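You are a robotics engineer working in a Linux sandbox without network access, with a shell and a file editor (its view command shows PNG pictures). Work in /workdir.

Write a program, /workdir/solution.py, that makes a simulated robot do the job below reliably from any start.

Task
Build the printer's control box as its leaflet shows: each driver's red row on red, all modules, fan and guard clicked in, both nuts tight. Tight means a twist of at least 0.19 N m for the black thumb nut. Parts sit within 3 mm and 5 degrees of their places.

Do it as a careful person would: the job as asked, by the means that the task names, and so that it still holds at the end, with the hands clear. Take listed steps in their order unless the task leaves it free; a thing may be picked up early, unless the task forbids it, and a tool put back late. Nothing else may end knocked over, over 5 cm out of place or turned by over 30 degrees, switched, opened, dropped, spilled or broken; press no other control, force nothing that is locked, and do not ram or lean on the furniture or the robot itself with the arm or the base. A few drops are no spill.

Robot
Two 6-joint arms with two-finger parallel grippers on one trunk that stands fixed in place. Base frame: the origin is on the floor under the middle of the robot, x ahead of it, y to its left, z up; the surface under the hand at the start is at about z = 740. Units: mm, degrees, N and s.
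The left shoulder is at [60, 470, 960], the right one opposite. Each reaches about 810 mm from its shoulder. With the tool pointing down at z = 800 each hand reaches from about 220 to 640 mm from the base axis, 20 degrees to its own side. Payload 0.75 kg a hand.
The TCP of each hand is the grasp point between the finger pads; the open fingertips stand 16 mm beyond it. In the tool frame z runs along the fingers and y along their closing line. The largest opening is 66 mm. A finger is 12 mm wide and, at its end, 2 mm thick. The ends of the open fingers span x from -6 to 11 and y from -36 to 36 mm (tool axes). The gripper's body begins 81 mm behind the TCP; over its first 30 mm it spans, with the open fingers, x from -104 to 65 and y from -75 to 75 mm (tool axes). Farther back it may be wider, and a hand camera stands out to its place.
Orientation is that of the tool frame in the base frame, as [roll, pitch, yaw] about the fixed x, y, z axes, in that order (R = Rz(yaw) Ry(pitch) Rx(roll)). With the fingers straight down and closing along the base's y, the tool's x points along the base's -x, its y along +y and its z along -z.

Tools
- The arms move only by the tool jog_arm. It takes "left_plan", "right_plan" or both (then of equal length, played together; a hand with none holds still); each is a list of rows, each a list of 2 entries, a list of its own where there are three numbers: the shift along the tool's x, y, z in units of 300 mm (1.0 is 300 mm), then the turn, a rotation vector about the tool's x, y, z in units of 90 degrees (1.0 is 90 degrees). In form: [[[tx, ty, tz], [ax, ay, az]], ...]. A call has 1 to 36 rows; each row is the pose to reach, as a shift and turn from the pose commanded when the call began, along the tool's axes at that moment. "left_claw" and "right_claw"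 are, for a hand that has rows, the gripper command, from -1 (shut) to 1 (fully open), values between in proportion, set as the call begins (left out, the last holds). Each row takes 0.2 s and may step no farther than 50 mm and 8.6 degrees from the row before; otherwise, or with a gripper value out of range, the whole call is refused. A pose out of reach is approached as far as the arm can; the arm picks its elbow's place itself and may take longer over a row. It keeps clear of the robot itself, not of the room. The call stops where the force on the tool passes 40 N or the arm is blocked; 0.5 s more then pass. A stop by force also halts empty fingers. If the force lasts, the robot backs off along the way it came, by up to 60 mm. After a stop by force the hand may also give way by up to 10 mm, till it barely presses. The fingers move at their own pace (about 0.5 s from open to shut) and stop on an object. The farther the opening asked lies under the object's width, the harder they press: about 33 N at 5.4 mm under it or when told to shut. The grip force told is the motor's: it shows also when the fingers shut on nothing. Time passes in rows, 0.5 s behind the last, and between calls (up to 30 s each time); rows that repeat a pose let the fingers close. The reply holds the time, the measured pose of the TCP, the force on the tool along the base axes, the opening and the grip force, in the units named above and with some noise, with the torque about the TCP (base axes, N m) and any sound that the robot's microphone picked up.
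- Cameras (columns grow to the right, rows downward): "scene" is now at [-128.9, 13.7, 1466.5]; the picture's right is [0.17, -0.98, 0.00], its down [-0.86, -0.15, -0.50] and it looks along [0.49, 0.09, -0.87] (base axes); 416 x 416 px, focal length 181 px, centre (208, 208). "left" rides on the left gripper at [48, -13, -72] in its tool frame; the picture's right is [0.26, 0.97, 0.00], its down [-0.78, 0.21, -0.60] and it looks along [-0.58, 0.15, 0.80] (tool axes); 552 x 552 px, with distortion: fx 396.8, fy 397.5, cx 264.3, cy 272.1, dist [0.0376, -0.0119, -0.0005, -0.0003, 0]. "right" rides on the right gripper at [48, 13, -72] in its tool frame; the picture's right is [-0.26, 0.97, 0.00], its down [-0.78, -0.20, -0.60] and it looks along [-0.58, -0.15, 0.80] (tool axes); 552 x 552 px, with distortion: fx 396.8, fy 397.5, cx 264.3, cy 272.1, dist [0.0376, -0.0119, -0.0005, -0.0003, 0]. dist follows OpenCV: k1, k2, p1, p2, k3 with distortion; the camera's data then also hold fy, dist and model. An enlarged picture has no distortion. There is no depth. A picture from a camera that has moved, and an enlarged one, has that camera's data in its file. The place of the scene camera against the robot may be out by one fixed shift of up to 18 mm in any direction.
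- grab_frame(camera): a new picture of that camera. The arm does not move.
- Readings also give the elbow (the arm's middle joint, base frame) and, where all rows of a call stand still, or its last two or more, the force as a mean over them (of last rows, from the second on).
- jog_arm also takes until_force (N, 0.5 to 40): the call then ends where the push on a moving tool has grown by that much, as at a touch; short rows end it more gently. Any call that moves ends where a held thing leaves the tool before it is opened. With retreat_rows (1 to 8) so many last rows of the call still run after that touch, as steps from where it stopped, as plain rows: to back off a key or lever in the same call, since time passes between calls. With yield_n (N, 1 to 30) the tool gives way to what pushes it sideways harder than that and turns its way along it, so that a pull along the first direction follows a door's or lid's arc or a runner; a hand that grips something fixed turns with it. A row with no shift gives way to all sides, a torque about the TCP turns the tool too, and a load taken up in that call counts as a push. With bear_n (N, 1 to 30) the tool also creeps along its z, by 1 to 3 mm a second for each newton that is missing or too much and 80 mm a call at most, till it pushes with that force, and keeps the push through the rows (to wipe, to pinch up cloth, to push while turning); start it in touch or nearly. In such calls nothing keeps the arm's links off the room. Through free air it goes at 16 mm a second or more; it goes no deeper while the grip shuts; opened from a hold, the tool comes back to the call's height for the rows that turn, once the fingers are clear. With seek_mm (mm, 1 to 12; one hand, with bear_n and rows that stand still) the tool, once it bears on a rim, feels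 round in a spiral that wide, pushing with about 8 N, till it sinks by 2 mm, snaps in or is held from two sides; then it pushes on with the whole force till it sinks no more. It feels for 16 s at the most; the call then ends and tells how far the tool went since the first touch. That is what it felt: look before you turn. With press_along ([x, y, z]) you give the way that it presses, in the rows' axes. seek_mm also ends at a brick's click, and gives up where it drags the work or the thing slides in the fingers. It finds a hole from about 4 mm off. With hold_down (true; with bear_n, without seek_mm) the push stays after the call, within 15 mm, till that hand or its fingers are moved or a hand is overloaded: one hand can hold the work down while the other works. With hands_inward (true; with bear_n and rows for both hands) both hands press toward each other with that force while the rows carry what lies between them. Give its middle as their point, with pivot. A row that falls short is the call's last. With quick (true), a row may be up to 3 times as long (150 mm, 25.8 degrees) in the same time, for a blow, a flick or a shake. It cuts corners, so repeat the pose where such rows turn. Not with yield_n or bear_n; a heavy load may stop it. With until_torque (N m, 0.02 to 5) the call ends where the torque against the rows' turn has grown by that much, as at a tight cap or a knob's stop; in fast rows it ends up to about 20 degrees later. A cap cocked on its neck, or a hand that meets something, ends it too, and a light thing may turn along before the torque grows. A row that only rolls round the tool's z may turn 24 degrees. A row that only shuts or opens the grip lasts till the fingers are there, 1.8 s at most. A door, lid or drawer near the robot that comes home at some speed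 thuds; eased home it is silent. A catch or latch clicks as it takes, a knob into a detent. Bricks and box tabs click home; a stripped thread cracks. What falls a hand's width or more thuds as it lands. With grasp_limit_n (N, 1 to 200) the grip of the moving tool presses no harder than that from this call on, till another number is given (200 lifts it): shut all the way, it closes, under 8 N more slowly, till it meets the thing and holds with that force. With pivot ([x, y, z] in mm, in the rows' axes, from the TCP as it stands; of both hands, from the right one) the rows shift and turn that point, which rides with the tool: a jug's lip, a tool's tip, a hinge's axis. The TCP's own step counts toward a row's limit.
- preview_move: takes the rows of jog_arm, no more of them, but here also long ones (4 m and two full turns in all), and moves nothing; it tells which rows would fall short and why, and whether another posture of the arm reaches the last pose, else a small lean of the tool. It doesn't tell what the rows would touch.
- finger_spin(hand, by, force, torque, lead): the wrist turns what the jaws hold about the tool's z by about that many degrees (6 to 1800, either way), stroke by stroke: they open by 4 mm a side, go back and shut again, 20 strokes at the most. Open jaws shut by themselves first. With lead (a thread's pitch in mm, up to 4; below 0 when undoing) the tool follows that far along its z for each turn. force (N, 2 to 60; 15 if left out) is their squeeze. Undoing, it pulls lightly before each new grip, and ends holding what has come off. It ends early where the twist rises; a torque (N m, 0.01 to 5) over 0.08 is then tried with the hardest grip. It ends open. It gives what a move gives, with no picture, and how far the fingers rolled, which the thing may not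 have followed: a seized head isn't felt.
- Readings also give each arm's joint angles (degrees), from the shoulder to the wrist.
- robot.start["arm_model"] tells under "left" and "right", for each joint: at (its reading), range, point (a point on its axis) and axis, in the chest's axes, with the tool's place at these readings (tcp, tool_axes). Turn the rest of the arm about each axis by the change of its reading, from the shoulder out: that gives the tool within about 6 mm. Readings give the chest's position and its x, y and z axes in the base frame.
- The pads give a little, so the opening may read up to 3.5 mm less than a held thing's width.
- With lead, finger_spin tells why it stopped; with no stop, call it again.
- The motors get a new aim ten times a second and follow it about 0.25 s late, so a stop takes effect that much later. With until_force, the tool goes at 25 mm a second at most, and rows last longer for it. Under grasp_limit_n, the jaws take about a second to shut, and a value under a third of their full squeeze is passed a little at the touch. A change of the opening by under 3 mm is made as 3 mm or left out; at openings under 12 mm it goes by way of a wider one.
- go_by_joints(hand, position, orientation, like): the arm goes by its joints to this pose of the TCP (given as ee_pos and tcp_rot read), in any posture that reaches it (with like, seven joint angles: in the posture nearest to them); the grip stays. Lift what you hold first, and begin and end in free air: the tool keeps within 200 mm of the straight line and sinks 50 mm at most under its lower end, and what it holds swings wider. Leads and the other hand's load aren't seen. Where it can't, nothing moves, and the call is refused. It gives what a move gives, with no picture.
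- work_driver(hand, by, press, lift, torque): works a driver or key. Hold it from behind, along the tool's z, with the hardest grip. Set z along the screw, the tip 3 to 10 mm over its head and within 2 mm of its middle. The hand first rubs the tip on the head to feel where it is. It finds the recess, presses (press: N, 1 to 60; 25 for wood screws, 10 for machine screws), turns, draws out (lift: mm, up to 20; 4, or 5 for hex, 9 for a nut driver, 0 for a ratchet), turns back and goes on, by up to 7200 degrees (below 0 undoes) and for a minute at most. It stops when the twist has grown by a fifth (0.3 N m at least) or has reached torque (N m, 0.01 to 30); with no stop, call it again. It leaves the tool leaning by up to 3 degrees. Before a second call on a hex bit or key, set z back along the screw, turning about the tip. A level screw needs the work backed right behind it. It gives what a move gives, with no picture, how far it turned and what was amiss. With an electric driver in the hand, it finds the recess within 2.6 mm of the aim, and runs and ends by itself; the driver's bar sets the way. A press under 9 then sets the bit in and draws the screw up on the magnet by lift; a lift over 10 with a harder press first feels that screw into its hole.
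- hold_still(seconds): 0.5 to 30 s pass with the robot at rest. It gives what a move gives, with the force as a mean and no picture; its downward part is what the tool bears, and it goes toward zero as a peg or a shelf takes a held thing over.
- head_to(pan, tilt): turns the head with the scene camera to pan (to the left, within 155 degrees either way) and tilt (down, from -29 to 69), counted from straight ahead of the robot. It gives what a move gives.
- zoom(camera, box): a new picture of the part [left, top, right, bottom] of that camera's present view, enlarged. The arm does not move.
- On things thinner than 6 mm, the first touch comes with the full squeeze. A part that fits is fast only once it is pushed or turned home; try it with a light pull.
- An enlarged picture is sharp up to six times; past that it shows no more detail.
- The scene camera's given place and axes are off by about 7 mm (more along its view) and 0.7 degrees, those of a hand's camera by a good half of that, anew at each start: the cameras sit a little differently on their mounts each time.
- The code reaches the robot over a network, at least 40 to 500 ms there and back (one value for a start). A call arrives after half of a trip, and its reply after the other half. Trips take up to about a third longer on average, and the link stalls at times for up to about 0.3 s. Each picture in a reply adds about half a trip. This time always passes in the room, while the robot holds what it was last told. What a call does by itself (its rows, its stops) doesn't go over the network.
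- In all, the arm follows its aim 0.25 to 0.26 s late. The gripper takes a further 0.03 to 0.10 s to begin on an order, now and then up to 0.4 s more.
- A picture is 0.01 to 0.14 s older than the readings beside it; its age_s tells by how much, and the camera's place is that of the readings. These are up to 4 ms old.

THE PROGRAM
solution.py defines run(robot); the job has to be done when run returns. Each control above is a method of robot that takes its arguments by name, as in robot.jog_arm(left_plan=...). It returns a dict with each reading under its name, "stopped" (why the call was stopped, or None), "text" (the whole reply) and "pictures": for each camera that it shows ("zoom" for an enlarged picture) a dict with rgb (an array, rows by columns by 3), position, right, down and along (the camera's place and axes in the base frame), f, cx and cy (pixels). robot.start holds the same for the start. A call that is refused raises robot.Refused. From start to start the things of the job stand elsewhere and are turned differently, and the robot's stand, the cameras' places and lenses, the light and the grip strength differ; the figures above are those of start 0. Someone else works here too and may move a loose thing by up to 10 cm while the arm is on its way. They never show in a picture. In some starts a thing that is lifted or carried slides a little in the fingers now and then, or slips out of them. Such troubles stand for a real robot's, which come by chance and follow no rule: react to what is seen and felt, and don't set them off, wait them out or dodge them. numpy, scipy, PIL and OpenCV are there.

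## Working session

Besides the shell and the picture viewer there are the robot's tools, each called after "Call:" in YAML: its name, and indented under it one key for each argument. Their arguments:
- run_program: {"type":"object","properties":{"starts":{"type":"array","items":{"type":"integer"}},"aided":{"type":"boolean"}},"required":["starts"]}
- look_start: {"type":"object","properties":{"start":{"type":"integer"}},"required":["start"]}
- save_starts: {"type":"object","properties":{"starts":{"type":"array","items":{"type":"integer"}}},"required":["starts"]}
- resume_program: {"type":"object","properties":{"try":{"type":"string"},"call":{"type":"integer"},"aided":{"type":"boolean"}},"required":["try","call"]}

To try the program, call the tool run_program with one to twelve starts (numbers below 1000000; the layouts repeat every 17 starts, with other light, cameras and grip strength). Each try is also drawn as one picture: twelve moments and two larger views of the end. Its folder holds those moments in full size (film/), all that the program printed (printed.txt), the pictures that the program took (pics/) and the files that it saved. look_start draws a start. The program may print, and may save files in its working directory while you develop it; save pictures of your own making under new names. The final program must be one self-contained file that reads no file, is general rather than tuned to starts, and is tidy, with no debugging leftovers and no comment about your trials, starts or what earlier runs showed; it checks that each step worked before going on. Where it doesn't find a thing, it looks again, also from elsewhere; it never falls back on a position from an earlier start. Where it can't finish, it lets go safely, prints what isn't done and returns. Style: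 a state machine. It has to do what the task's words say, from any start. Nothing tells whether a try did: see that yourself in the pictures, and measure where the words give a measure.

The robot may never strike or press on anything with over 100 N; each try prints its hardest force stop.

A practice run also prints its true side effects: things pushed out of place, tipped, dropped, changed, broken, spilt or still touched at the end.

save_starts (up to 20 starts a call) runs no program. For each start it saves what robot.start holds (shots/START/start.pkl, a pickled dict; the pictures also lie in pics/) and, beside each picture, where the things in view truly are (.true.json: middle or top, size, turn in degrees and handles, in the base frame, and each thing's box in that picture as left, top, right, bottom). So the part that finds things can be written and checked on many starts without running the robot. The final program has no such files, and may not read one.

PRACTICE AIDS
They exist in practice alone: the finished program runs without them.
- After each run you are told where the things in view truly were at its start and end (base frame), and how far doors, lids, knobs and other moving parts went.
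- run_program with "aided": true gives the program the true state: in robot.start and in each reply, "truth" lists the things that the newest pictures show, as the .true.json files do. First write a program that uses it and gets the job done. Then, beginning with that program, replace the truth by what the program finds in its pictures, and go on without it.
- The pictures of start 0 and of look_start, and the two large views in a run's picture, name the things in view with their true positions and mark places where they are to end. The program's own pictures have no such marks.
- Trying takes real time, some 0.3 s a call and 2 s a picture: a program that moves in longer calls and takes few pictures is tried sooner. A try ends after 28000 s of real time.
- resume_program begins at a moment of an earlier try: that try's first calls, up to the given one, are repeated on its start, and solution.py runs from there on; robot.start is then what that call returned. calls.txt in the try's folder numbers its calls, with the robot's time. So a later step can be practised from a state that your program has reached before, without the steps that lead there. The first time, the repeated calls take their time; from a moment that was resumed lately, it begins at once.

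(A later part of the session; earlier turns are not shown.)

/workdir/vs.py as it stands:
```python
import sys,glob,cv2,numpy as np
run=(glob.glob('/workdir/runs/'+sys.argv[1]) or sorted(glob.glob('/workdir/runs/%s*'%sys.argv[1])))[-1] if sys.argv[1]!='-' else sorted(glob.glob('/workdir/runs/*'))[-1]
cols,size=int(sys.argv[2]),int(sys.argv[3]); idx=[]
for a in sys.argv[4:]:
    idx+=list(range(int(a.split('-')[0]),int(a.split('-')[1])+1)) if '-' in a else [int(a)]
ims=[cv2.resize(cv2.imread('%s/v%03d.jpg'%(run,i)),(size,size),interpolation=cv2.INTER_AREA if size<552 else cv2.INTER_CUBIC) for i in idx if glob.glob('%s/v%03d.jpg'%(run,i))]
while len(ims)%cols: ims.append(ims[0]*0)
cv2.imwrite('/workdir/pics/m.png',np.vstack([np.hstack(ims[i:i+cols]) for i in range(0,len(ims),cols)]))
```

```bash
cd /workdir; cat src/d_vision.py src/e_fingers.py hooks.py x9.py off.py; cat L S
```

```text
# ---------------------------------------------------------------- fitting models to pictures

TONES = np.array([[0.33, 0.33, 0.33], [0.7, -0.7, 0.0], [-0.35, -0.35, 0.7]], 'f4').T


class Picture:
    """A picture without distortion, from a camera at the pose `at`."""

    def __init__(self, data, at):
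        self.f, self.centre, self.at = data['f'], np.array([data['cx'], data['cy']]) - 0.5, at
        self.rgb = data['rgb']
        self.size = self.rgb.shape[0]
        self.tones = self.rgb.astype('f4') @ TONES
        self.clear = np.ones(self.rgb.shape[:2], np.uint8)
        self.reliefs = {}

    def within(self, frame):
        """The same picture for poses that are given in this frame."""
        other = copy.copy(self)
        other.at = inv(frame) @ self.at
        return other

    def project(self, T, points):
        X = apply(inv(self.at) @ T, points)
        return X[:, :2] / np.maximum(X[:, 2:], 1.0) * self.f + self.centre

    def rays(self, pixels):
        return np.c_[(pixels - self.centre) / self.f, np.ones(len(pixels))] @ self.at[:3, :3].T

    def shows(self, pixels, margin=3):
        inside = ((pixels > margin) & (pixels < self.size - 1 - margin)).all(1)
        cell = np.clip(pixels, 0, self.size - 1).astype(int)
        return inside & (self.clear[cell[:, 1], cell[:, 0]] > 0)

    def trace(self, things, pixels):
        """Depth, colour and index of the thing (a shape with its pose) that each pixel should show."""
        rays = self.rays(pixels)
        depth, colour = np.full(len(rays), np.inf), np.tile(np.array(WOOD, float), (len(rays), 1))
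        index = np.full(len(rays), -1)
        for k, (shape, T) in enumerate(things):
            d, c = shape.cast(apply(inv(T), self.at[:3, 3]), rays @ T[:3, :3])
            nearer = d < depth
            depth[nearer], colour[nearer], index[nearer] = d[nearer], c[nearer], k
        return depth, colour, index

    def motion(self, T, points):
        """How the points' pixels move with a step of T (see nudged): an N x 2 x 6 array."""
        arm = points @ T[:3, :3].T
        X = (arm + T[:3, 3] - self.at[:3, 3]) @ self.at[:3, :3]
        lens = np.zeros((len(X), 2, 3))
        lens[:, 0, 0] = lens[:, 1, 1] = 1
        lens[:, :, 2] = -X[:, :2] / X[:, 2:]
        lens = lens @ self.at[:3, :3].T * (self.f / X[:, 2])[:, None, None]
        return np.concatenate([lens, np.cross(arm[:, None], lens) * np.pi / 180], axis=2)

    def outline(self, shape, T):
        """The box (left, top, right, bottom) that holds the shape's image."""
        pixels = self.project(T, shape.corners().reshape(-1, 3))
        return np.r_[pixels.min(0), pixels.max(0)]

    def hide(self, T, points, margin):
        """Leave out the convex patch that the points span, and margin pixels round it."""
        hull = cv2.convexHull(np.clip(self.project(T, points), -20000, 20000).astype(np.int32))
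        cv2.fillConvexPoly(self.clear, hull, 0)
        cv2.polylines(self.clear, [hull], True, 0, 2 * int(margin) + 1)
        self.reliefs = {}

    def relief(self, factor, width):
        if (factor, width) not in self.reliefs:
            size = self.size // factor
            crop = slice(0, size * factor)
            tones = cv2.resize(self.tones[crop, crop], (size, size), interpolation=cv2.INTER_AREA)
            clear = cv2.resize(self.clear[crop, crop] * 255, (size, size), interpolation=cv2.INTER_AREA) > 250
            self.reliefs[factor, width] = relief(tones, clear, width)
        return self.reliefs[factor, width]


def relief(tones, clear, width):
    """Local contrast, levelled so that no bright spot outweighs the rest."""
    weight = clear.astype('f4')[..., None]
    tones = tones * weight

    def mean(sigma):
        return cv2.GaussianBlur(tones, (0, 0), sigma) / (cv2.GaussianBlur(weight, (0, 0), sigma)[..., None] + 1e-3)

    detail = (mean(0.8) - mean(width)) * weight
    return detail / np.sqrt((detail ** 2).sum(2, keepdims=True) + 12.0 ** 2)


def sketch(pic, things, factor, width, beyond=0):
    """The relief that the first thing should give in the shrunk picture, with its corner and 3-D points."""
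    shape, T = things[0]
    size = pic.size // factor
    box = (pic.outline(shape, T) / factor + (-6, -6, 7, 7)).astype(int)
    left, top, right, bottom = np.clip(box, -beyond, size + beyond)
    if right - left < 14 or bottom - top < 14:
        return None
    rows, columns = np.mgrid[top:bottom, left:right]
    pixels = (np.c_[columns.ravel(), rows.ravel()] + 0.5) * factor - 0.5
    depth, colour, index = pic.trace(things, pixels)
    own = (index == 0).reshape(rows.shape)
    if own.sum() < 30:
        return None
    points = apply(inv(T), pic.at[:3, 3] + pic.rays(pixels) * np.where(index == 0, depth, 0)[:, None])
    near = cv2.dilate(own.astype(np.uint8), np.ones((9, 9), np.uint8))
    tones = colour.astype('f4').reshape(*rows.shape, 3) @ TONES
    return relief(tones, np.ones_like(own), width) * near[..., None], np.array([left, top]), points.reshape(*rows.shape, 3), own


def solve_points(pic, T, points, pixels, prior, noise):
    """The pose near the prior (pose, spreads) that lays the points on the pixels."""
    for scale in (6, 3, 1.5, 1, 1):
        miss = pixels - pic.project(T, points)
        weight = 1 / (1 + (miss ** 2).sum(1) / (scale * noise) ** 2) / noise ** 2
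        J = pic.motion(T, points)
        stiffness = np.diag(1 / np.asarray(prior[1], float) ** 2)
        T = nudged(T, np.linalg.solve(np.einsum('nki,n,nkj->ij', J, weight, J) + stiffness,
                                      np.einsum('nki,n,nk->i', J, weight, miss) + stiffness @ between(T, prior[0])))
    return T


def slide_match(pic, things, spread, reach, turns=(0,), sizes=(1,), detail=100):
    """Slide the first thing's sketch over the picture, by up to reach pixels.  Gives its pose and the likeness."""
    shape, T = things[0]
    box = pic.outline(shape, T)
    factor = int(np.clip(round(max(box[2:] - box[:2]) / detail), 1, 4))
    steps = int(min(reach, pic.size) / factor) + 1
    drawn = sketch(pic, things, factor, 4.0, min(steps, 40))
    if drawn is None:
        return T, 0.0
    pattern, corner, points, own = drawn
    seen = pic.relief(factor, 4.0)
    pad = steps + 41
    seen = cv2.copyMakeBorder(seen, pad, pad, pad, pad, cv2.BORDER_CONSTANT)
    height, width = own.shape
    left, top = corner + pad - steps
    window = seen[top:top + height + 2 * steps, left:left + width + 2 * steps]
    best = (-1.0, None)
    for turn in turns:
        for size in sizes:
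            warp = cv2.getRotationMatrix2D((width / 2, height / 2), turn, size)
            warped = cv2.warpAffine(pattern, warp, (width, height))
            _, score, _, where = cv2.minMaxLoc(cv2.matchTemplate(window, warped, cv2.TM_CCORR))
            score /= np.sqrt((warped ** 2).sum() * (pattern ** 2).sum()) + 1e-6
            if score > best[0]:
                warp[:, 2] += corner + where - steps
                best = (score, warp)
    rows, columns = np.nonzero(own)
    some = np.linspace(0, len(rows) - 1, 40).astype(int)
    pixels = (np.c_[columns[some], rows[some], np.ones(40)] @ best[1].T + 0.5) * factor - 0.5
    chosen = points[rows[some], columns[some]]
    start = nudged(T, np.r_[np.diff(pic.rays(np.array([pic.project(T, chosen).mean(0), pixels.mean(0)])), axis=0)[0]
                            * (inv(pic.at) @ T)[2, 3], 0, 0, 0])
    return solve_points(pic, start, chosen, pixels, (T, spread), 4.0 * factor), best[0]


def patch_match(pic, things, prior, factor, steps=5):
    """Refine the first thing's pose by sliding small patches of its sketch."""
    T = things[0][1]
    drawn = sketch(pic, things, factor, 3.0)
    if drawn is None:
        return T
    pattern, corner, points, own = drawn
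    seen = cv2.copyMakeBorder(pic.relief(factor, 3.0), steps, steps, steps, steps, cv2.BORDER_CONSTANT)
    half = 10
    marks, pixels = [], []
    strength = cv2.cornerMinEigenVal(np.abs(pattern).sum(2) + pattern[..., 0] + pattern[..., 1], 9) * own
    for _ in range(60):
        _, peak, _, (column, row) = cv2.minMaxLoc(strength)
        if peak < 1e-3:
            break
        cv2.circle(strength, (column, row), 8, 0, -1)
        top, left = max(row - half, 0), max(column - half, 0)
        patch = pattern[top:row + half + 1, left:column + half + 1]
        y, x = top + corner[1], left + corner[0]
        window = seen[y:y + patch.shape[0] + 2 * steps, x:x + patch.shape[1] + 2 * steps]
        _, score, _, where = cv2.minMaxLoc(cv2.matchTemplate(window, patch, cv2.TM_CCORR_NORMED))
        if score > 0.45:
            marks.append(points[row, column])
            pixels.append((corner + (column, row) + where - steps + 0.5) * factor - 0.5)
    if len(marks) < 4:
        return T
    return solve_points(pic, T, np.array(marks), np.array(pixels), prior, 0.8 * factor)


def visible_edges(pic, things, spacing):
    """The first thing's visible edge points, their normals in the picture, and the change of tone across them."""
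    shape, T = things[0]
    points, ways = shape.edge_points(apply(inv(T), pic.at[:3, 3]), spacing / pic.f)
    pixels = pic.project(T, points)
    keep = np.nonzero(pic.shows(pixels))[0]
    depth = pic.trace(things, pixels[keep])[0]
    keep = keep[depth > apply(inv(pic.at) @ T, points[keep])[:, 2] - 0.15]
    across = unit(pic.project(T, points[keep] + 0.1 * ways[keep]) - pixels[keep])[:, ::-1] * (1, -1)
    colour = pic.trace(things, np.vstack([pixels[keep] + 1.2 * across, pixels[keep] - 1.2 * across]))[1]
    change = (colour[:len(keep)] - colour[len(keep):]) @ TONES
    marked = np.linalg.norm(change, axis=1) > 12
    return points[keep[marked]], across[marked], unit(change[marked]), keep[marked]


def edge_profiles(pic, pixels, across, change, reach):
    """Along each normal, the peaks of the expected change of tone: their offsets and strengths (0 to 1)."""
    offsets = np.arange(-reach - 1.0, reach + 1.01, 0.5)
    line = pixels[:, None] + offsets[:, None] * across[:, None]
    tones = 0
    for side in (-1.5, 0, 1.5):
        where = (line + side * across[:, None, ::-1] * (1, -1)).astype('f4')
        tones = tones + cv2.remap(pic.tones, where, None, cv2.INTER_CUBIC, borderMode=cv2.BORDER_REPLICATE) / 3
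    slope = (tones[:, 3:] - tones[:, :-3]) / 1.5
    rise = np.einsum('nkc,nc->nk', slope, change)
    size = np.linalg.norm(slope, axis=2) + 1e-6
    value = np.maximum(rise, 0) * np.sqrt(np.clip(rise / size, 0, 1))
    before, here, after = value[:, :-2], value[:, 1:-1], value[:, 2:]
    peak = (here > before) & (here >= after)
    where = offsets[1:-4] + 0.75 + 0.25 * (after - before) / np.maximum(2 * here - before - after, 1e-6) * peak
    return where, peak * here ** 2 / (here ** 2 + 5.0 ** 2)


def nearest_peaks(where, strength, expected, width):
    pick = np.argmax(strength * np.exp(-0.5 * ((where - expected[:, None]) / width) ** 2), axis=1)
    rows = np.arange(len(pick))
    miss = where[rows, pick] - expected
    return miss, strength[rows, pick] / (1 + (miss / width) ** 2) ** 2


def edge_fit(pics, things, prior, reaches=(6, 3)):
    """Fit the first thing's edges.  Gives its pose, the share of edges found and the pose's stiffness."""
    shape, T = things[0]
    base = np.diag(1 / np.asarray(prior[1], float) ** 2)
    stiffness, share = base, 0.0
    for reach in reaches:
        rows = []
        for pic in pics:
            box = np.clip(pic.outline(shape, T), 0, pic.size)
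            spacing = np.clip(max(box[2:] - box[:2]) / 50, 3, 8)
            points, across, change, _ = visible_edges(pic, [(shape, T)] + list(things[1:]), spacing)
            if len(points):
                rows.append((np.einsum('nk,nki->ni', across, pic.motion(T, points)),
                             *edge_profiles(pic, pic.project(T, points), across, change, reach)))
        if sum(len(row[0]) for row in rows) < 12:
            return T, 0.0, base
        J, where, strength = (np.vstack(part) for part in zip(*rows))
        step, trust = np.zeros(6), min(1.0, 150 / len(J))
        for width in np.geomspace(0.6 * reach, 0.8, 6):
            miss, weight = nearest_peaks(where, strength, J @ step, width)
            stiffness = J.T @ (J * weight[:, None]) * trust + base
            step += np.linalg.solve(stiffness, J.T @ (weight * miss) * trust + base @ (between(T, prior[0]) - step))
        miss, weight = nearest_peaks(where, strength, J @ step, 1.5)
        T, share = nudged(T, step), weight.mean()
    return T, share, stiffness


def locate(pic, things, doubt, spread):
    """Fit the first thing, which may lie doubt mm from its given pose.  Gives its pose and the share of edges found."""
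    shape, T = things[0]
    prior, others = (T, spread), list(things[1:])
    reach = doubt * pic.f / norm(T[:3, 3] - pic.at[:3, 3])
    if reach > 14:
        turn = min(2 * spread[5], 9)
        T, _ = slide_match(pic, things, spread, reach, (-turn, -turn / 2, 0, turn / 2, turn), (0.94, 1, 1.06))
    if reach > 5:
        box = np.clip(pic.outline(shape, T), 0, pic.size)
        factor = int(np.clip(max(box[2:] - box[:2]) / 130, 1, 3))
        for factor in (factor, max(factor - 1, 1 + (factor > 1))):
            T = patch_match(pic, [(shape, T)] + others, prior, factor)
    return max((edge_fit([pic], [(variant, T)] + others, prior)[:2] for variant in shape.variants or [shape]), key=lambda fit: fit[1])


# ---------------------------------------------------------------- the fingers as their own camera sees them

MOUNTS = {'left': pose((48.2, -12.7, -73.9), rot((-31.16, -23.98, 72.44))),
          'right': pose((48.2, 13.3, -73.9), rot((-25.69, -33.37, 100.8)))}
TIP_X, TIP_Z = 2.1, 16.0
# Corners of a finger in the tool frame, with y counted outward from its pad.
TIP_FRONT, TIP_BACK, TIP_OUTER = (7.03, -0.06, 16), (-2.85, 0, 16.4), (7.03, 2.44, 16)
SHANK_OUTER, SHANK_BACK = (15.17, 19.65, -24), (-17.21, 3.95, -24)
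BLADE = np.array([TIP_FRONT, TIP_BACK, TIP_OUTER, (-2.85, 2.5, 16.4), (17, 4.5, -33), (17, 23.5, -33), (-28, 6.5, -54), (-28, 25, -54)])
KNUCKLE = np.array([(x, y, z) for x, z in ((17, -33), (29, -41), (35, -52), (34, -61), (-28, -54)) for y in (4.5 - (z + 33) / 12, 28)])


def finger(points, side, gap):
    return np.asarray(points, float) * (1, side, 1) + (0, side * gap / 2, 0)


def hide_fingers(pic, tool, gap):
    for side in (-1, 1):
        for piece in (BLADE, KNUCKLE):
            pic.hide(tool, finger(piece, side, gap), 2 + pic.f / 300)


def lattice(low, high, spacing):
    return np.stack(np.meshgrid(*(np.linspace(a, b, int((b - a) / spacing) + 2) for a, b in zip(low, high))), 3).reshape(-1, 3)


def hand_points(mount, gap):
    """Points all over the fingers, the camera and the gripper's body, in the tool frame."""
    share = np.r_[np.linspace(0, 0.5, 8), 0.65, 0.8, 1][:, None, None]
    blade = (BLADE[:4] + share * (BLADE[[4, 6, 5, 7]] - BLADE[:4])).reshape(-1, 3)
    fingers = [finger(np.vstack([blade, KNUCKLE]), side, gap) for side in (-1, 1)]
    return np.vstack(fingers + [apply(mount, lattice((-22, -22, -20), (22, 22, 0), 14)), lattice((-104, -75, -111), (65, 75, -81), 31)])


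def finger_edges(gap):
    """Points on the fingers' outlines, the outlines' directions, and the way into the finger."""
    points, ways, inward = [], [], []
    for side in (-1, 1):
        for a, b, count, way_in in ((TIP_FRONT, TIP_BACK, 8, (0, 1, -1)), (TIP_BACK, SHANK_BACK, 16, (1, 1, 0)),
                                    (TIP_OUTER, SHANK_OUTER, 16, (-1, -1, 0))):
            a, b = finger([a, b], side, gap)
            points += list(a + (b - a) * np.linspace(0.1, 0.9, count)[:, None])
            ways += [unit(b - a)] * count
            inward += [np.multiply(way_in, (1, side, 1))] * count
    return np.array(points), np.array(ways), np.array(inward)


def fit_mount(shots, nominal):
    """The camera's pose on the tool, from (picture data, opening) pairs; and the share of edges found."""
    pics = [(Picture(data, nominal), gap) for data, gap in shots]
    base = np.diag(1 / np.array([4, 4, 4, 0.4, 0.4, 0.4]) ** 2)
    brighter = unit((1, 0.1, -0.15))
    to_camera = nominal[:3, 3]
    frame = start = pose(to_camera)
    for reach in (40, 24, 12, 5, 3):
        rows = []
        for pic, gap in pics:
            points, ways, inward = finger_edges(gap)
            points = points - to_camera
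            pixels = pic.project(frame, points)
            across = unit(pic.project(frame, points + 0.1 * ways) - pixels)[:, ::-1] * (1, -1)
            across *= -np.sign(((pic.project(frame, points + 0.1 * inward) - pixels) * across).sum(1))[:, None]
            where, strength = edge_profiles(pic, pixels, across, np.tile(brighter, (len(pixels), 1)), reach)
            inner = cv2.remap(pic.tones[..., 0], (pixels[:, None] + (where[..., None] - 3) * across[:, None]).astype('f4'), None, cv2.INTER_LINEAR)
            rows.append((np.einsum('nk,nki->ni', across, pic.motion(frame, points)), where,
                         strength * pic.shows(pixels)[:, None] / (1 + (inner / 70) ** 4)))
        J, where, strength = (np.vstack(part) for part in zip(*rows))
        step = np.zeros(6)
        for width in np.geomspace(0.7 * reach, 1.0, 10):
            miss, weight = nearest_peaks(where, strength, J @ step, width)
            step += np.linalg.solve(J.T @ (J * weight[:, None]) + base, J.T @ (weight * miss) + base @ (between(frame, start) - step))
        frame = nudged(frame, step)
    return start @ inv(frame) @ nominal, nearest_peaks(where, strength, J @ step, 1.5)[1].mean()

# ======== development hooks (not part of the final program)
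import pickle,io,os,sys,time
np.set_printoptions(precision=2,suppress=True,linewidth=200)
SHOTS=[]; CALLS=[0]; TRUTH=[]; JOB=[None]; FOCUS=[]
_LOG=open('log.txt','w',buffering=1)
import builtins
def log(*a): builtins.print(*a,file=_LOG)
class Counting:
    def __init__(s,r): s.__dict__['r']=r
    def __getattr__(s,k):
        v=getattr(s.r,k)
        if k in('start','Refused') or not callable(v): return v
        def f(**a):
            CALLS[0]+=1; r=v(**a)
            extra=[l for l in r['text'].split('\n') if not l.startswith(('time_s','left_','right_','chest','head pan','left joints','right joints','stops so far'))]
            if k!='zoom' and extra: log('   <%d %s>'%(CALLS[0],k),' | '.join(extra)[:700])
            if 'truth' in r: TRUTH[:]=r['truth']
            return r
        return f
def draw(pic,things,im=None,col=(0,255,255)):
    if im is None: im=pic.rgb.copy(); im[pic.clear==0,2]|=48
    try:
        P=visible_edges(pic,things,4)[0]
        for u in pic.project(things[0][1],P): im[int(round(u[1])),int(round(u[0]))]=col
    except Exception as e: pass
    return im
def keep(im,text=''):
    im=np.ascontiguousarray(im); cv2.putText(im,'%d c%d %s'%(len(SHOTS),CALLS[0],text),(3,14),0,.5,(255,255,0),1)
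    cv2.imwrite('v%03d.jpg'%len(SHOTS),im[...,::-1],[1,93]); SHOTS.append(1); return len(SHOTS)-1
_locate=locate
def locate(pic,things,doubt,spread,*a,**k):
    t0=time.time(); T,s=_locate(pic,things,doubt,spread,*a,**k); t0=time.time()-t0
    n=keep(draw(pic,[(things[0][0],T)]+list(things[1:])),'%.2f'%s)
    log('   v%d c%d %s doubt %g share %.2f moved'%(n,CALLS[0],sys._getframe(1).f_code.co_name,doubt,s),between(things[0][1],T),'%.1fs'%t0)
    return T,s
def _wrap(name):
    f=getattr(Arm,name)
    def g(s,*a,**k):
        try: return f(s,*a,**k)
        finally:
            held=[t for t in JOB[0].things if t.base is s] if JOB[0] else []
            x=''
            if name=='move': x='err %s'%between(a[-1],s.tool)
            elif name=='close_in': FOCUS[:]=a; x='miss %s askew %s'%(s.miss(*a[:2]),between(a[0],s.tool)[3:])
            elif a: x=str(a[0])
            if held and JOB[0].place and norm(JOB[0].proud())<80: x+=' proud %s'%JOB[0].proud()
            if name=='roll': x+=' q %.1f twist %.2f'%(s.q[5],s.twist)
            log(' c%d %s %s %s F%s gap %.1f/%.0f'%(CALLS[0],s.name[0],name,x,np.round(s.force,0),s.gap,s.reply[s.name+'_grip_force']))
    setattr(Arm,name,g)
for _n in ('wiggle','move','slide','roll','close_in','rest','claw'): _wrap(_n)
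_GL={}
def _globals():
    if not _GL:
        for k,m in enumerate(MODULES): _GL['m%d'%k]=m
        _GL['DRIVER']=DRIVER
        for k,v in list(globals().items()):
            if isinstance(v,type) and v.__module__==__name__: _GL['c'+k]=v
    return _GL
def save_state(job,name):
    class P(pickle.Pickler):
        def persistent_id(s,o):
            if isinstance(o,Counting): return 'robot'
            for k,v in _globals().items():
                if o is v: return k
    with open('state_%d.pkl'%CALLS[0],'wb') as f: P(f).dump((job,CALLS[0]))
    log('== state',name,'at call',CALLS[0])
def load_state(path,robot):
    class U(pickle.Unpickler):
        def persistent_load(s,k): return robot if k=='robot' else _globals()[k]
    job,CALLS[0]=U(open(path,'rb')).load(); JOB[0]=job; return job

def snapshot(job):
    for a in job.arms: keep(a.picture().rgb.copy(),a.name)
    for a in job.arms: job.park(a)
    keep(job.overview().rgb.copy())
_print=builtins.print
def print(*a): _print('c%d'%CALLS[0],*a); log('TROUBLE',*a)
def drive(job,state,until=None):
    t0=time.time()
    while state:
        n=state.__name__
        if n in('choose','offer','approach','screw','recover','search','refind','regrip','retake'): job._next=n; save_state(job,n)
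        name=job.part.name
        log('--',n,name, '%s tilt %.0f %s'%(job.arm.name[0],180-tilt_of(job.grip),'' if job.place is job.part.place else 'stage' if job.place else 'fetch') if n=='approach' else '','@%.0fs'%(time.time()-t0) if n=='choose' else '')
        if until and until(job,n): return
        if n=='give_up':
            try: keep(job.arm.picture().rgb.copy())
            except Exception: pass
            if job.part in job.modules and not job.holding():
                job.arm.claw(66); job.park(job.arm); keep(job.overview().rgb.copy())
                job.part.fitted=True; job.things.remove(job.part); job.part.put(None,shift(0,0,0)); state=job.choose; continue
        state=job.advance(state)
    _print('done %.0fs'%(time.time()-t0))
def run(robot):
    job=load_state('/workdir/runs/%s/state_%d.pkl'%RESUME,Counting(robot))
    if 'PATCH' in globals(): PATCH(job)
    drive(job,getattr(job,job._next),globals().get('UNTIL'))
from dev import *
import json,re,os
from PIL import Image
def _gl():
    G={'m%d'%k:m for k,m in enumerate(MODULES)}; G['DRIVER']=DRIVER
    for k,v in list(sys.modules['dev'].__dict__.items()):
        if isinstance(v,type): G['c'+k]=v
    return G
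def state(run,call):
    G=_gl()
    class U(pickle.Unpickler):
        def persistent_load(s,k): return None if k=='robot' else G[k]
    return U(open('/workdir/runs/%s/state_%d.pkl'%(run,call),'rb')).load()[0]
def states(run): return sorted(int(re.findall(r'_(\d+).pkl',f)[0]) for f in glob.glob('/workdir/runs/%s/state_*.pkl'%run))
def data(run,call):
    calls=[int(l.split()[0]) for l in open('/workdir/runs/%s/calls.txt'%run) if l.strip().endswith('zoom')]
    files=sorted(glob.glob('/workdir/runs/%s/pics/*_zoom.json'%run),key=lambda f:int(os.path.basename(f).split('_')[0]))
    f=files[calls.index(call)-len(calls)]
    d=json.load(open(f)); d['rgb']=np.array(Image.open(f[:-4]+'png').convert('RGB')); return d
def nominal(run,arm): return inv(arm.linkage.tool)@camera_pose(json.load(open('/workdir/runs/%s/pics/000_%s.json'%(run,arm.name))))
def pic_at(run,call,arm,gap):
    d=data(run,call); reading=camera_pose(d)@inv(nominal(run,arm))
    arm.q=arm.linkage.solve(reading,arm.posture(reading)); arm.gap=gap
    pic=Picture(d,arm.tool@arm.mount); hide_fingers(pic,arm.tool,gap); return pic
#!/bin/bash
# show the log of the last (or given) run, squeezed
if [ -d "runs/$1" ] && [ -n "$1" ]; then d=runs/$1; else d=$(ls -d runs/${1:-}* | tail -1); fi
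sed 's/  */ /g; s/\[ /[/g; s/ \]/]/g; s/\.\([] ]\)/\1/g' $d/log.txt
#!/bin/bash
# short summary of a run's log
./L $1 | awk '/^-- approach/{printf "\n%s |",substr($0,13)} /^-- back_off/{printf " BACK"} /^-- (recover|put_back|refind|search|retry|fetch)/{printf " %s",toupper($2)} /TROUBLE/{printf " {%s}",$0} /close_in/{match($0,/miss \[[^]]*\]/); printf " %s m%s",$1,substr($0,RSTART+5,RLENGTH-5)} /^-- (lower|back_off)/{match(last,/proud \[[^]]*\]/); if(!w) printf " e%s",substr(last,RSTART+6,RLENGTH-6)} /proud/{last=$0; w=/wiggle|close_in/} /wiggle/{match($0,/proud \[[^]]*\]/); printf " w%s",substr($0,RSTART+6,RLENGTH-6)} /heard|stopped/{sub(/^ *<[0-9]+ [a-z_]+> /,""); printf " <%s>",substr($0,1,60); h=1} / bear /{if(h){match($0,/proud.*\] gap/); printf " %s",substr($0,RSTART+6,RLENGTH-10)}; h=0} / release doubt/{match($0,/share.*\]/); printf " => %s",substr($0,RSTART+6,RLENGTH-6)} END{print ""}' | sed -E 's/(\.[0-9])[0-9]/\1/g; s/moved //'
```

```bash
cd /workdir; ./L 060_start104 | awk '/-- approach fan /{p=1} p' | cut -c1-210 | head -120
```

```text
-- approach fan l tilt 30 
 c860 l move err [-0.14 -1.72 0.46 -0.46 -0.07 0.23] F[2 -2 4] gap 54.5/0
 v270 c861 look doubt 20 share 0.80 moved [-0.28 0.08 -1.43 0.1 0.05 0.02] 0.6s
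 c862 l move err [0.26 -1.17 0.75 0.15 -0.17 -0.3] F[-17 12 4] gap 54.5/0
 v271 c863 look doubt 3 share 0.75 moved [-0.56 -0.1 -0.64 0.17 0.07 0.02] 0.8s
-- grasp fan 
 c864 l slide [0.7 -5.01 -10.98] F[-18 12 5] gap 54.5/0
 c865 l slide [-0.38 -1.77 -8.39] F[-16 10 4] gap 54.5/0
 c866 l slide [1.47 -1.74 -5.56] F[-17 12 5] gap 54.5/0
 c867 l rest F[7 -4 -4] gap 38.9/25
 c868 l move err [-1.01 1.09 -2.69 0.26 0.2 0.13] F[21 -13 -8] gap 38.9/25
 v272 c869 look_in_hand doubt 2 share 0.67 moved [-0.14 0.12 0.02 -0.13 0.17 -0.27] 0.8s
-- carry fan 
 c870 l move err [-0.65 0.6 1.55 -0.09 0.16 -0.05] F[0 5 -4] gap 38.9/25
 v273 c871 look_in_hand doubt 2 share 0.72 moved [0.04 0.11 -0.24 -0.18 0.48 -0.18] 1.0s
 v274 c871 look doubt 10 share 0.59 moved [-1.14 0.49 -0.61 0.26 0.04 -0.03] 0.7s
== state offer at call 871
-- offer fan 
 c872 l move err [-1.38 -1.28 2.32 -0.22 -0.18 -0.07] proud [-9.01 3.81 32.29] F[-3 11 2] gap 38.9/25
 v275 c873 look_in_hand doubt 2 share 0.72 moved [0.03 0.11 -0.19 -0.18 0.45 -0.17] 1.1s
 v276 c873 look doubt 2 share 0.47 moved [1.25 0.33 -1.04 0.6 -0.76 -0.49] 0.1s
 c874 l slide [-0.17 -3.53 -13.74] proud [-5.68 3.53 19.62] F[-2 12 3] gap 38.9/26
 c875 l slide [-1.62 -3.02 -6.72] proud [-3.59 2.14 12.64] F[-3 12 3] gap 38.9/25
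 c876 l slide [-1.16 -2.41 -2.9] proud [-0.73 0.89 10.4] F[-3 12 3] gap 38.9/25
 c877 l slide [-0.59 -0.32 -2.42] proud [0.32 0.45 8.92] F[-2 8 3] gap 38.9/25
 c877 l close_in miss [-0.47 0.28 -0.92] askew [-0.71 0.6 0.53] proud [0.32 0.45 8.92] F[-2 8 3] gap 38.9/25
-- press fan 
 c878 l slide [-0 -0 -1.5] proud [0.78 0.54 8.33] F[-3 10 6] gap 38.9/26
 c879 l wiggle 8 proud [-0.19 -0.39 2.08] F[1 -1 4] gap 38.9/25
 c880 l wiggle 12 proud [-0.09 -0.29 1.88] F[-2 11 12] gap 39.0/25
 c881 l wiggle 16 proud [-0.3 -0.21 1.78] F[-1 5 17] gap 39.0/24
 c882 l wiggle 20 proud [-0.31 -0.26 1.69] F[-0 3 20] gap 38.9/26
 <883 jog_arm> heard: snap
 c883 l wiggle 24 proud [-0.38 -0.35 1.39] F[1 -4 23] gap 39.1/25
-- release fan 
 c884 l rest proud [-0.11 -0.73 1.31] F[-2 -0 6] gap 39.1/26
 <885 jog_arm> heard: pop
 c885 l claw 54 proud [0.16 -0.35 2.2] F[-2 4 0] gap 54.0/0
 c886 l move err [-0.22 2.09 -1.87 0.14 0.45 0.05] F[6 -15 -5] gap 54.0/0
 v277 c887 look doubt 6 share 0.53 moved [-1.88 -1.19 0.55 -0.23 0.62 0.73] 0.3s
 v278 c887 release doubt 2 share 0.82 moved [-0.12 0.11 0.19 0.38 -0.1 -0.09] 0.5s
== state choose at call 887
-- choose fan @1998s
== state approach at call 887
-- approach fan l tilt 0 
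 c888 l move err [1.73 -1.35 3.1 -0.11 -0.32 0.23] F[-7 12 -1] gap 54.0/0
 v279 c889 look doubt 20 share 0.63 moved [0.96 0.08 0.1 0.08 0.23 -0.15] 0.5s
 c890 l move err [1.63 -2.64 3.66 -0.25 0.02 -0.14] F[-7 14 1] gap 54.0/0
 v280 c891 look doubt 3 share 0.51 moved [-0.36 -0.06 -0.01 0.11 0.32 0.04] 0.5s
-- grasp fan 
 c892 l slide [-2.63 -4.5 -14.77] F[-2 3 3] gap 54.0/0
 c893 l slide [-2.2 -0.87 -10.09] F[2 -2 5] gap 54.0/0
 c894 l slide [-0.24 -0.58 -6.1] F[-1 3 4] gap 54.0/0
 c895 l rest F[4 -6 -2] gap 38.9/25
 c896 l move err [-0.65 0.94 -1.46 -0.11 0 0.07] proud [-1.02 -1.41 23.53] F[2 -4 -7] gap 38.9/25
 v281 c897 look_in_hand doubt 2 share 0.61 moved [-0.17 0.14 -0.8 -0.29 -0.15 0.16] 0.7s
-- carry fan 
 c898 l move err [-1.08 1.17 -1.29 -0.04 -0.19 -0.24] proud [-21.03 2.95 76.67] F[7 -15 -3] gap 38.9/25
 v282 c899 look_in_hand doubt 2 share 0.65 moved [-0.19 0.15 -0.77 -0.27 -0.2 0.19] 0.7s
 v283 c899 look doubt 10 share 0.68 moved [0.07 -0.62 -0.07 0.27 0.7 0.18] 0.3s
== state offer at call 899
-- offer fan 
 c900 l move err [-0.13 -1.98 4.54 -0.13 0.26 0.1] proud [-10.12 1.76 34.5] F[-8 13 1] gap 38.9/25
 v284 c901 look_in_hand doubt 2 share 0.66 moved [-0.13 0.12 -0.84 -0.27 -0.06 0.16] 0.9s
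 v285 c901 look doubt 2 share 0.61 moved [0.3 0.34 -0.14 0.5 -0.16 0.05] 0.0s
 c902 l slide [-0.91 -3.45 -15.68] proud [-4.4 2.98 20.93] F[-3 5 2] gap 38.9/25
 c903 l slide [-2.06 -1.3 -7.98] proud [-1.07 1.47 13.88] F[0 2 4] gap 38.9/25
 c904 l slide [-1.17 0.36 -4.09] proud [-0.7 0.82 10.18] F[2 -2 5] gap 38.9/25
 c905 l slide [-0.67 -0.22 -2.19] proud [-0.78 -0.19 8.09] F[2 -3 6] gap 38.9/25
 c905 l close_in miss [0.29 -0.75 -0.09] askew [-1.08 0.62 0.11] proud [-0.78 -0.19 8.09] F[2 -3 6] gap 38.9/25
-- press fan 
 c906 l slide [-0 -0 -1.5] proud [-0.44 -0.04 6.08] F[2 -2 5] gap 38.9/24
 c907 l wiggle 8 proud [-1.11 -0.2 0.96] F[-3 7 3] gap 38.9/25
 c908 l wiggle 12 proud [-0.73 0.03 0.67] F[-4 7 12] gap 38.9/25
 c909 l wiggle 16 proud [-0.58 0.08 0.57] F[-4 9 15] gap 38.9/25
 c910 l wiggle 20 proud [-0.43 0.03 0.58] F[2 -5 24] gap 38.9/25
 c911 l wiggle 24 proud [-0.44 0.03 0.68] F[-6 10 18] gap 38.9/24
 c912 l wiggle 28 proud [-0.42 0.09 0.58] F[-3 6 24] gap 38.9/24
-- retry fan 
-- back_off fan 
 c913 l rest proud [-0.11 -0.14 0.78] F[1 -2 2] gap 38.9/25
 c914 l move err [-0.25 0.24 -2.37 -0.02 0.11 -0.03] proud [-0.57 -0.32 23.93] F[-1 -1 -8] gap 38.9/24
== state offer at call 914
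-- offer fan 
 c915 l move err [0.7 0.69 1.95 -0.18 -0.17 0.09] proud [-12.66 3.59 31.83] F[-6 12 2] gap 38.9/25
 v286 c916 look_in_hand doubt 2 share 0.64 moved [-0.18 0.16 -0.81 -0.27 -0.04 0.18] 0.9s
 v287 c916 look doubt 2 share 0.75 moved [-0.15 -0.38 0.06 0.19 0.61 -0.05] 0.0s
 c917 l slide [-0.68 -6.06 -12.72] proud [-6.24 0.49 18.62] F[-7 12 2] gap 38.9/25
 c918 l slide [0.45 -2.9 -5.64] proud [-2.81 1.11 13.64] F[-6 12 3] gap 38.9/26
 c919 l slide [-0.69 -1.35 -3.85] proud [-1.44 0.07 10.25] F[-5 11 2] gap 38.9/25
 c920 l slide [0.13 -0.88 -2.25] proud [-0.17 -0.07 7.45] F[-6 12 2] gap 38.9/25
 c920 l close_in miss [0.1 -0.16 0.55] askew [0.16 -0.92 -0.06] proud [-0.17 -0.07 7.45] F[-6 12 2] gap 38.9/25
-- press fan 
 c921 l slide [-0 -0 -1.5] proud [0.16 0.1 7.06] F[-8 15 4] gap 38.9/25
 c922 l wiggle 8 proud [-1.32 -0.65 0.73] F[-1 2 3] gap 38.9/25
 c923 l wiggle 12 proud [-1.17 -0.47 0.33] F[-2 7 10] gap 38.9/25
 c924 l wiggle 16 proud [-0.89 -0.34 0.24] F[2 -2 19] gap 39.0/25
 c925 l wiggle 20 proud [-0.72 -0.68 0.24] F[-2 5 18] gap 38.9/25
 c926 l wiggle 24 proud [-0.7 -0.7 0.14] F[-3 7 20] gap 38.9/25
 c927 l wiggle 28 proud [-0.68 -0.69 0.04] F[-5 10 21] gap 38.9/25
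-- retry fan 
-- back_off fan 
 c928 l rest proud [-0.38 -0.63 0.65] F[-3 7 -1] gap 38.9/25
 c929 l move err [-0.24 -0.25 -1.01 0.08 0.13 0.07] proud [-0.31 -1.2 25.29] F[0 -0 -9] gap 38.9/25
== state offer at call 929
-- offer fan 
 c930 l move err [-0.61 -1.43 0.95 -0.36 0.1 0.02] proud [-10.47 0.41 30.91] F[-7 13 2] gap 38.9/25
 v288 c931 look_in_hand doubt 2 share 0.68 moved [-0.19 0.14 -0.89 -0.3 -0.21 0.17] 0.6s
 v289 c931 look doubt 2 share 0.78 moved [0.36 -0.67 -0.07 0.57 0.47 0.11] 0.0s
 c932 l slide [0.3 -5.03 -12.15] proud [-6.6 -0.68 19.29] F[-7 13 2] gap 38.9/25
 c933 l slide [0.63 -3.27 -6.36] proud [-3.44 0.29 13.33] F[-7 13 2] gap 38.9/25
 c934 l slide [-0.84 -2.07 -3.56] proud [-1.34 -0.06 9.45] F[-7 12 3] gap 38.9/24
 c935 l slide [-0.81 -0.99 -1.46] proud [-0.23 -1.4 8.17] F[-5 11 3] gap 38.9/26
 c935 l close_in miss [0.34 -0.28 -0.17] askew [-1.01 0.19 0.05] proud [-0.23 -1.4 8.17] F[-5 11 3] gap 38.9/26
-- press fan 
 c936 l slide [-0 -0 -1.5] proud [0.13 -1.3 8.07] F[-7 14 4] gap 38.9/25
 c937 l wiggle 8 proud [-2.27 -0.87 1.72] F[4 -3 3] gap 38.9/25
 c938 l wiggle 12 proud [-2 -0.51 0.72] F[-2 4 11] gap 38.9/25
 c939 l wiggle 16 proud [-1.98 -0.57 0.62] F[1 0 15] gap 38.9/25
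 c940 l wiggle 20 proud [-2.02 -0.47 0.62] F[-4 8 16] gap 38.9/25
```

```bash
cd /workdir; for r in 060_start102 060_start107 $(ls runs | grep -E '^05[5-9]'); do echo "== $r"; ./L $r | awk '/-- approach fan /{p=1} p' | grep -E "approach|wiggle|heard|claw|l rest proud|release doubt" | cut -c1-120 | head -24; done 2>/dev/null | head -130
```

```text
== 060_start102
-- approach fan l tilt 30 
== state approach at call 851
-- approach fan l tilt 48 stage 
 c871 l rest proud [1.2 0.63 0.24] F[-9 3 -1] gap 38.7/33
 c872 l claw 54 proud [1.06 0.76 0.44] F[-6 3 1] gap 53.8/0
== state approach at call 873
-- approach fan l tilt 18 
 c894 l wiggle 8 proud [-0 0.03 2.53] F[0 -1 1] gap 38.7/33
 c895 l wiggle 12 proud [0.44 0.41 0.61] F[3 -3 9] gap 38.7/33
 c896 l wiggle 16 proud [0.55 0.49 0.48] F[1 -2 15] gap 38.7/33
 c897 l wiggle 20 proud [0.66 0.66 0.35] F[2 -2 17] gap 38.7/33
 <898 jog_arm> heard: snap
 c898 l wiggle 24 proud [0.35 0.52 -0.68] F[-3 2 16] gap 38.7/33
 c899 l rest proud [0.54 0.27 -0.78] F[-8 10 5] gap 38.7/34
 c900 l claw 54 proud [1.4 -5.44 -0.58] F[-9 9 10] gap 52.5/0
 v280 c902 release doubt 2 share 0.64 moved [0.17 -0.69 -0.86 0.27 0.25 0.09] 0.5s
== state approach at call 902
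-- approach fan guard l tilt 48 fetch 
== state approach at call 904
-- approach fan guard l tilt 48 fetch 
 c915 l claw 66 F[1 -1 1] gap 65.8/0
== state approach at call 926
-- approach fan guard l tilt 30 
== state approach at call 928
== 060_start107
-- approach fan l tilt 24 
 c878 l rest proud [0.19 0.08 10.16] F[2 -4 1] gap 38.9/31
 c887 l wiggle 8 proud [0.24 -0.47 1.6] F[3 -7 4] gap 38.9/31
 c888 l wiggle 12 proud [-0.03 0.24 0.63] F[-1 -1 7] gap 38.9/31
 c889 l wiggle 16 proud [0.12 0.62 0.47] F[4 -6 15] gap 38.9/32
 c890 l wiggle 20 proud [0.09 0.66 0.49] F[-3 1 14] gap 38.9/30
 c891 l wiggle 24 proud [0.1 0.84 0.23] F[3 -3 21] gap 38.8/31
 <892 jog_arm> heard: snap
 c892 l wiggle 28 proud [0.15 0.51 -0.17] F[3 -5 22] gap 38.8/30
 c893 l rest proud [0.22 0.28 -0.18] F[-2 3 6] gap 38.8/30
 c894 l claw 54 proud [-0.36 5.58 0.89] F[2 3 3] gap 53.2/0
 v268 c896 release doubt 2 share 0.73 moved [0.08 -0.05 -0.07 0.49 -0.21 -0.03] 0.7s
== state approach at call 896
-- approach fan guard l tilt 48 stage 
== state approach at call 898
-- approach fan guard l tilt 39 fetch 
 c909 l claw 66 F[-1 -0 -2] gap 66.0/0
== state approach at call 920
-- approach fan guard l tilt 27 
 c940 l wiggle 8 proud [0.79 0.29 5.59] F[1 -3 7] gap 44.4/31
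 c941 l wiggle 12 proud [0.85 -0.11 0.74] F[-3 -0 2] gap 44.4/31
 c942 l wiggle 16 proud [1.11 0.02 0.4] F[1 -3 13] gap 44.4/31
 <943 jog_arm> heard: snap
 c943 l wiggle 20 proud [1.08 0.24 -0.72] F[1 -2 14] gap 44.4/31
== 055_start0
-- approach fan tilt 42 
== state approach at call 468
-- approach fan tilt 42 
 c488 l rest proud [0.23 1.37 0.22] F[12 -10 -3] gap 38.8/33
 c489 l claw 54 proud [0.2 0.95 -0.82] F[13 -10 -4] gap 53.8/0
== state approach at call 490
-- approach fan tilt 42 
 c510 l wiggle 8 proud [-0.71 0.23 2.1] F[4 3 3] gap 38.7/32
 c511 l wiggle 12 proud [-0.46 0.5 1.01] F[1 2 12] gap 38.7/33
 <512 jog_arm> heard: snap
 c512 l wiggle 16 proud [-0.01 0.52 -0.25] F[1 4 15] gap 38.7/33
 c513 l rest proud [0.15 0.32 -0.25] F[-1 3 5] gap 38.7/32
 c514 l claw 54 proud [0.27 0.51 -0.25] F[-1 3 4] gap 53.7/0
 v128 c516 release doubt 2 share 0.80 moved [0.22 0.16 -0.19 0.08 0.16 0.51] 0.0s
== state approach at call 516
-- approach fan guard tilt 45 
== state approach at call 518
-- approach fan guard tilt 45 
 c523 l claw 0 F[-5 3 3] gap 0.0/24
== state approach at call 539
-- approach fan guard tilt 45 
== state approach at call 541
-- approach fan guard tilt 45 
 c546 l claw 0 F[-4 3 4] gap 0.0/23
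== 055_start1
-- approach fan tilt 24 
 c598 l rest proud [0.72 0.41 9.46] F[2 -3 -1] gap 38.8/33
 c606 l rest proud [-2.62 -1.02 9.25] F[5 -8 1] gap 38.8/33
 c615 l wiggle 8 proud [-0.2 -0.62 3.24] F[0 -2 1] gap 38.8/33
 c616 l wiggle 12 proud [-0.05 -0.56 0.86] F[1 -4 9] gap 38.8/33
 c617 l wiggle 16 proud [-0.06 -0.59 0.8] F[2 -2 12] gap 38.8/33
 c618 l wiggle 20 proud [-0.02 -0.45 0.52] F[4 -7 19] gap 38.8/33
 <619 jog_arm> heard: snap
 c619 l wiggle 24 proud [0.18 -0.34 -0.23] F[4 -8 18] gap 38.8/33
 c620 l rest proud [0.29 -0.05 -0.12] F[0 -2 5] gap 38.8/33
 c621 l claw 54 proud [-0.26 0.34 -0.4] F[0 -1 2] gap 53.9/0
 v144 c623 release doubt 2 share 0.76 moved [0.17 -0.5 -0.58 0.16 0.14 -0.04] 0.0s
== state approach at call 623
-- approach fan guard tilt 42 
== state approach at call 625
-- approach fan guard tilt 33 
 c630 l claw 0 F[-15 11 4] gap 0.0/26
== state approach at call 646
-- approach fan guard tilt 30 
 c666 l wiggle 8 proud [-0.68 -0.02 5.3] F[2 3 6] gap 44.3/33
 c667 l wiggle 12 proud [-0.49 0.21 5] F[4 -2 9] gap 44.3/33
 c668 l wiggle 16 proud [-0.48 -0.71 1.55] F[6 -5 10] gap 44.3/33
 c669 l wiggle 20 proud [-0.32 -0.03 -0.58] F[4 1 12] gap 44.3/33
 <670 jog_arm> heard: snap
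== 055_start11
== 055_start8
== 056_start17
== 056_start27
== 056_start28
== 057_start34
== 057_start44
== 058_start34
== 058_start44
== 059_start34
-- approach fan l tilt 30 
== state approach at call 849
-- approach fan l tilt 45 stage 
 c868 l rest proud [-0.01 1 0.78] F[-4 4 -1] gap 38.7/32
 c869 l claw 54 proud [0.29 0.62 0.6] F[11 -8 -4] gap 53.8/0
== state approach at call 870
-- approach fan l tilt 21 
 c890 l wiggle 8 proud [0.37 -0.2 3.75] F[1 -3 5] gap 38.7/33
 c891 l wiggle 12 proud [0.6 0.13 0.82] F[3 -5 10] gap 38.7/33
 c892 l wiggle 16 proud [0.83 0.23 0.6] F[-2 2 13] gap 38.7/33
 <893 jog_arm> heard: snap
 c893 l wiggle 20 proud [1 0.52 -0.31] F[-4 4 14] gap 38.7/33
 c894 l rest proud [1.19 0.31 -0.41] F[-6 7 2] gap 38.7/33
 c895 l claw 54 proud [1.08 -0 -1.12] F[-5 7 2] gap 53.8/0
 v71 c897 release doubt 2 share 0.76 moved [0.12 -0.62 -0.55 0.34 0.11 -0.41] 0.6s
== state approach at call 897
-- approach fan guard l tilt 48 fetch 
== state approach at call 899
-- approach fan guard l tilt 48 fetch 
 c910 l claw 66 F[-0 1 -3] gap 66.0/0
```

```bash
cd /workdir; ./L 060_start104 | awk '/-- approach fan /{p=1} p' | grep -E "wiggle 28|look_in_hand|TROUBLE|heard" | cut -c1-150 | tail -32; python vs.py 060_start104 3 480 276 278 281 285 287 289
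```

```text
 <883 jog_arm> heard: snap
 <885 jog_arm> heard: pop
 v281 c897 look_in_hand doubt 2 share 0.61 moved [-0.17 0.14 -0.8 -0.29 -0.15 0.16] 0.7s
 v282 c899 look_in_hand doubt 2 share 0.65 moved [-0.19 0.15 -0.77 -0.27 -0.2 0.19] 0.7s
 v284 c901 look_in_hand doubt 2 share 0.66 moved [-0.13 0.12 -0.84 -0.27 -0.06 0.16] 0.9s
 c912 l wiggle 28 proud [-0.42 0.09 0.58] F[-3 6 24] gap 38.9/24
 v286 c916 look_in_hand doubt 2 share 0.64 moved [-0.18 0.16 -0.81 -0.27 -0.04 0.18] 0.9s
 c927 l wiggle 28 proud [-0.68 -0.69 0.04] F[-5 10 21] gap 38.9/25
 v288 c931 look_in_hand doubt 2 share 0.68 moved [-0.19 0.14 -0.89 -0.3 -0.21 0.17] 0.6s
 c942 l wiggle 28 proud [-2 -0.56 0.53] F[-4 8 21] gap 38.9/25
 v290 c946 look_in_hand doubt 2 share 0.66 moved [-0.24 0.17 -0.9 -0.27 -0.37 0.26] 0.7s
 c957 l wiggle 28 proud [3.38 1.49 7.86] F[-4 5 21] gap 38.9/25
 v292 c961 look_in_hand doubt 2 share 0.64 moved [-0.53 0.18 -1.3 -0.4 -2.07 0.06] 0.8s
 v294 c969 look_in_hand doubt 2 share 0.66 moved [-0 0.03 -0 -0.11 0.01 -0.02] 0.7s
 c980 l wiggle 28 proud [-2.24 -0.63 0.55] F[-5 9 19] gap 38.9/24
 v296 c984 look_in_hand doubt 2 share 0.67 moved [-0.01 0.01 -0.07 -0.12 -0.17 -0.03] 1.4s
 v298 c992 look_in_hand doubt 2 share 0.64 moved [0 0.01 -0.08 -0.13 -0.15 -0.01] 0.8s
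 c1003 l wiggle 28 proud [0.37 -0.26 3.05] F[-1 2 21] gap 39.0/25
 v300 c1007 look_in_hand doubt 2 share 0.30 moved [-2.65 -0.2 0.09 -0.37 -1.49 -0.08] 1.2s
 v301 c1007 look_in_hand doubt 3 share 0.37 moved [-2.97 0.28 -0.49 -0.62 -9.75 -0.2] 0.7s
 v302 c1007 look_in_hand doubt 8 share 0.31 moved [-2.72 -0.13 0.18 -0.46 -1.97 -0.15] 0.9s
 c1018 l wiggle 28 proud [0.99 2.29 4.99] F[2 -4 23] gap 39.1/25
 v304 c1022 look_in_hand doubt 2 share 0.63 moved [2.88 0.02 -2.38 -1 8.98 0.58] 1.6s
 v306 c1030 look_in_hand doubt 2 share 0.63 moved [0.12 0.02 -0.15 -0.3 0.26 -0.16] 0.9s
 c1041 l wiggle 28 proud [-1.11 -0.41 3.77] F[-2 4 23] gap 39.0/25
 v308 c1045 look_in_hand doubt 2 share 0.65 moved [0.13 -0 -0.16 -0.19 0.3 -0.18] 0.8s
 v310 c1056 look_in_hand doubt 2 share 0.64 moved [0.19 -0 -0.21 -0.16 0.6 -0.18] 0.8s
 c1067 l wiggle 28 proud [-1.16 -0.3 4.23] F[-7 13 20] gap 39.0/26
 v312 c1071 look_in_hand doubt 2 share 0.67 moved [0.19 -0.02 -0.2 -0 0.64 -0.19] 0.9s
TROUBLE Giving up: the fan does not go in.
 v315 c1084 look_in_hand doubt 2 share 0.71 moved [0.14 -0.02 -0.36 -0.05 0.03 -0.35] 0.5s
TROUBLE Not done: fan, fan guard.
```

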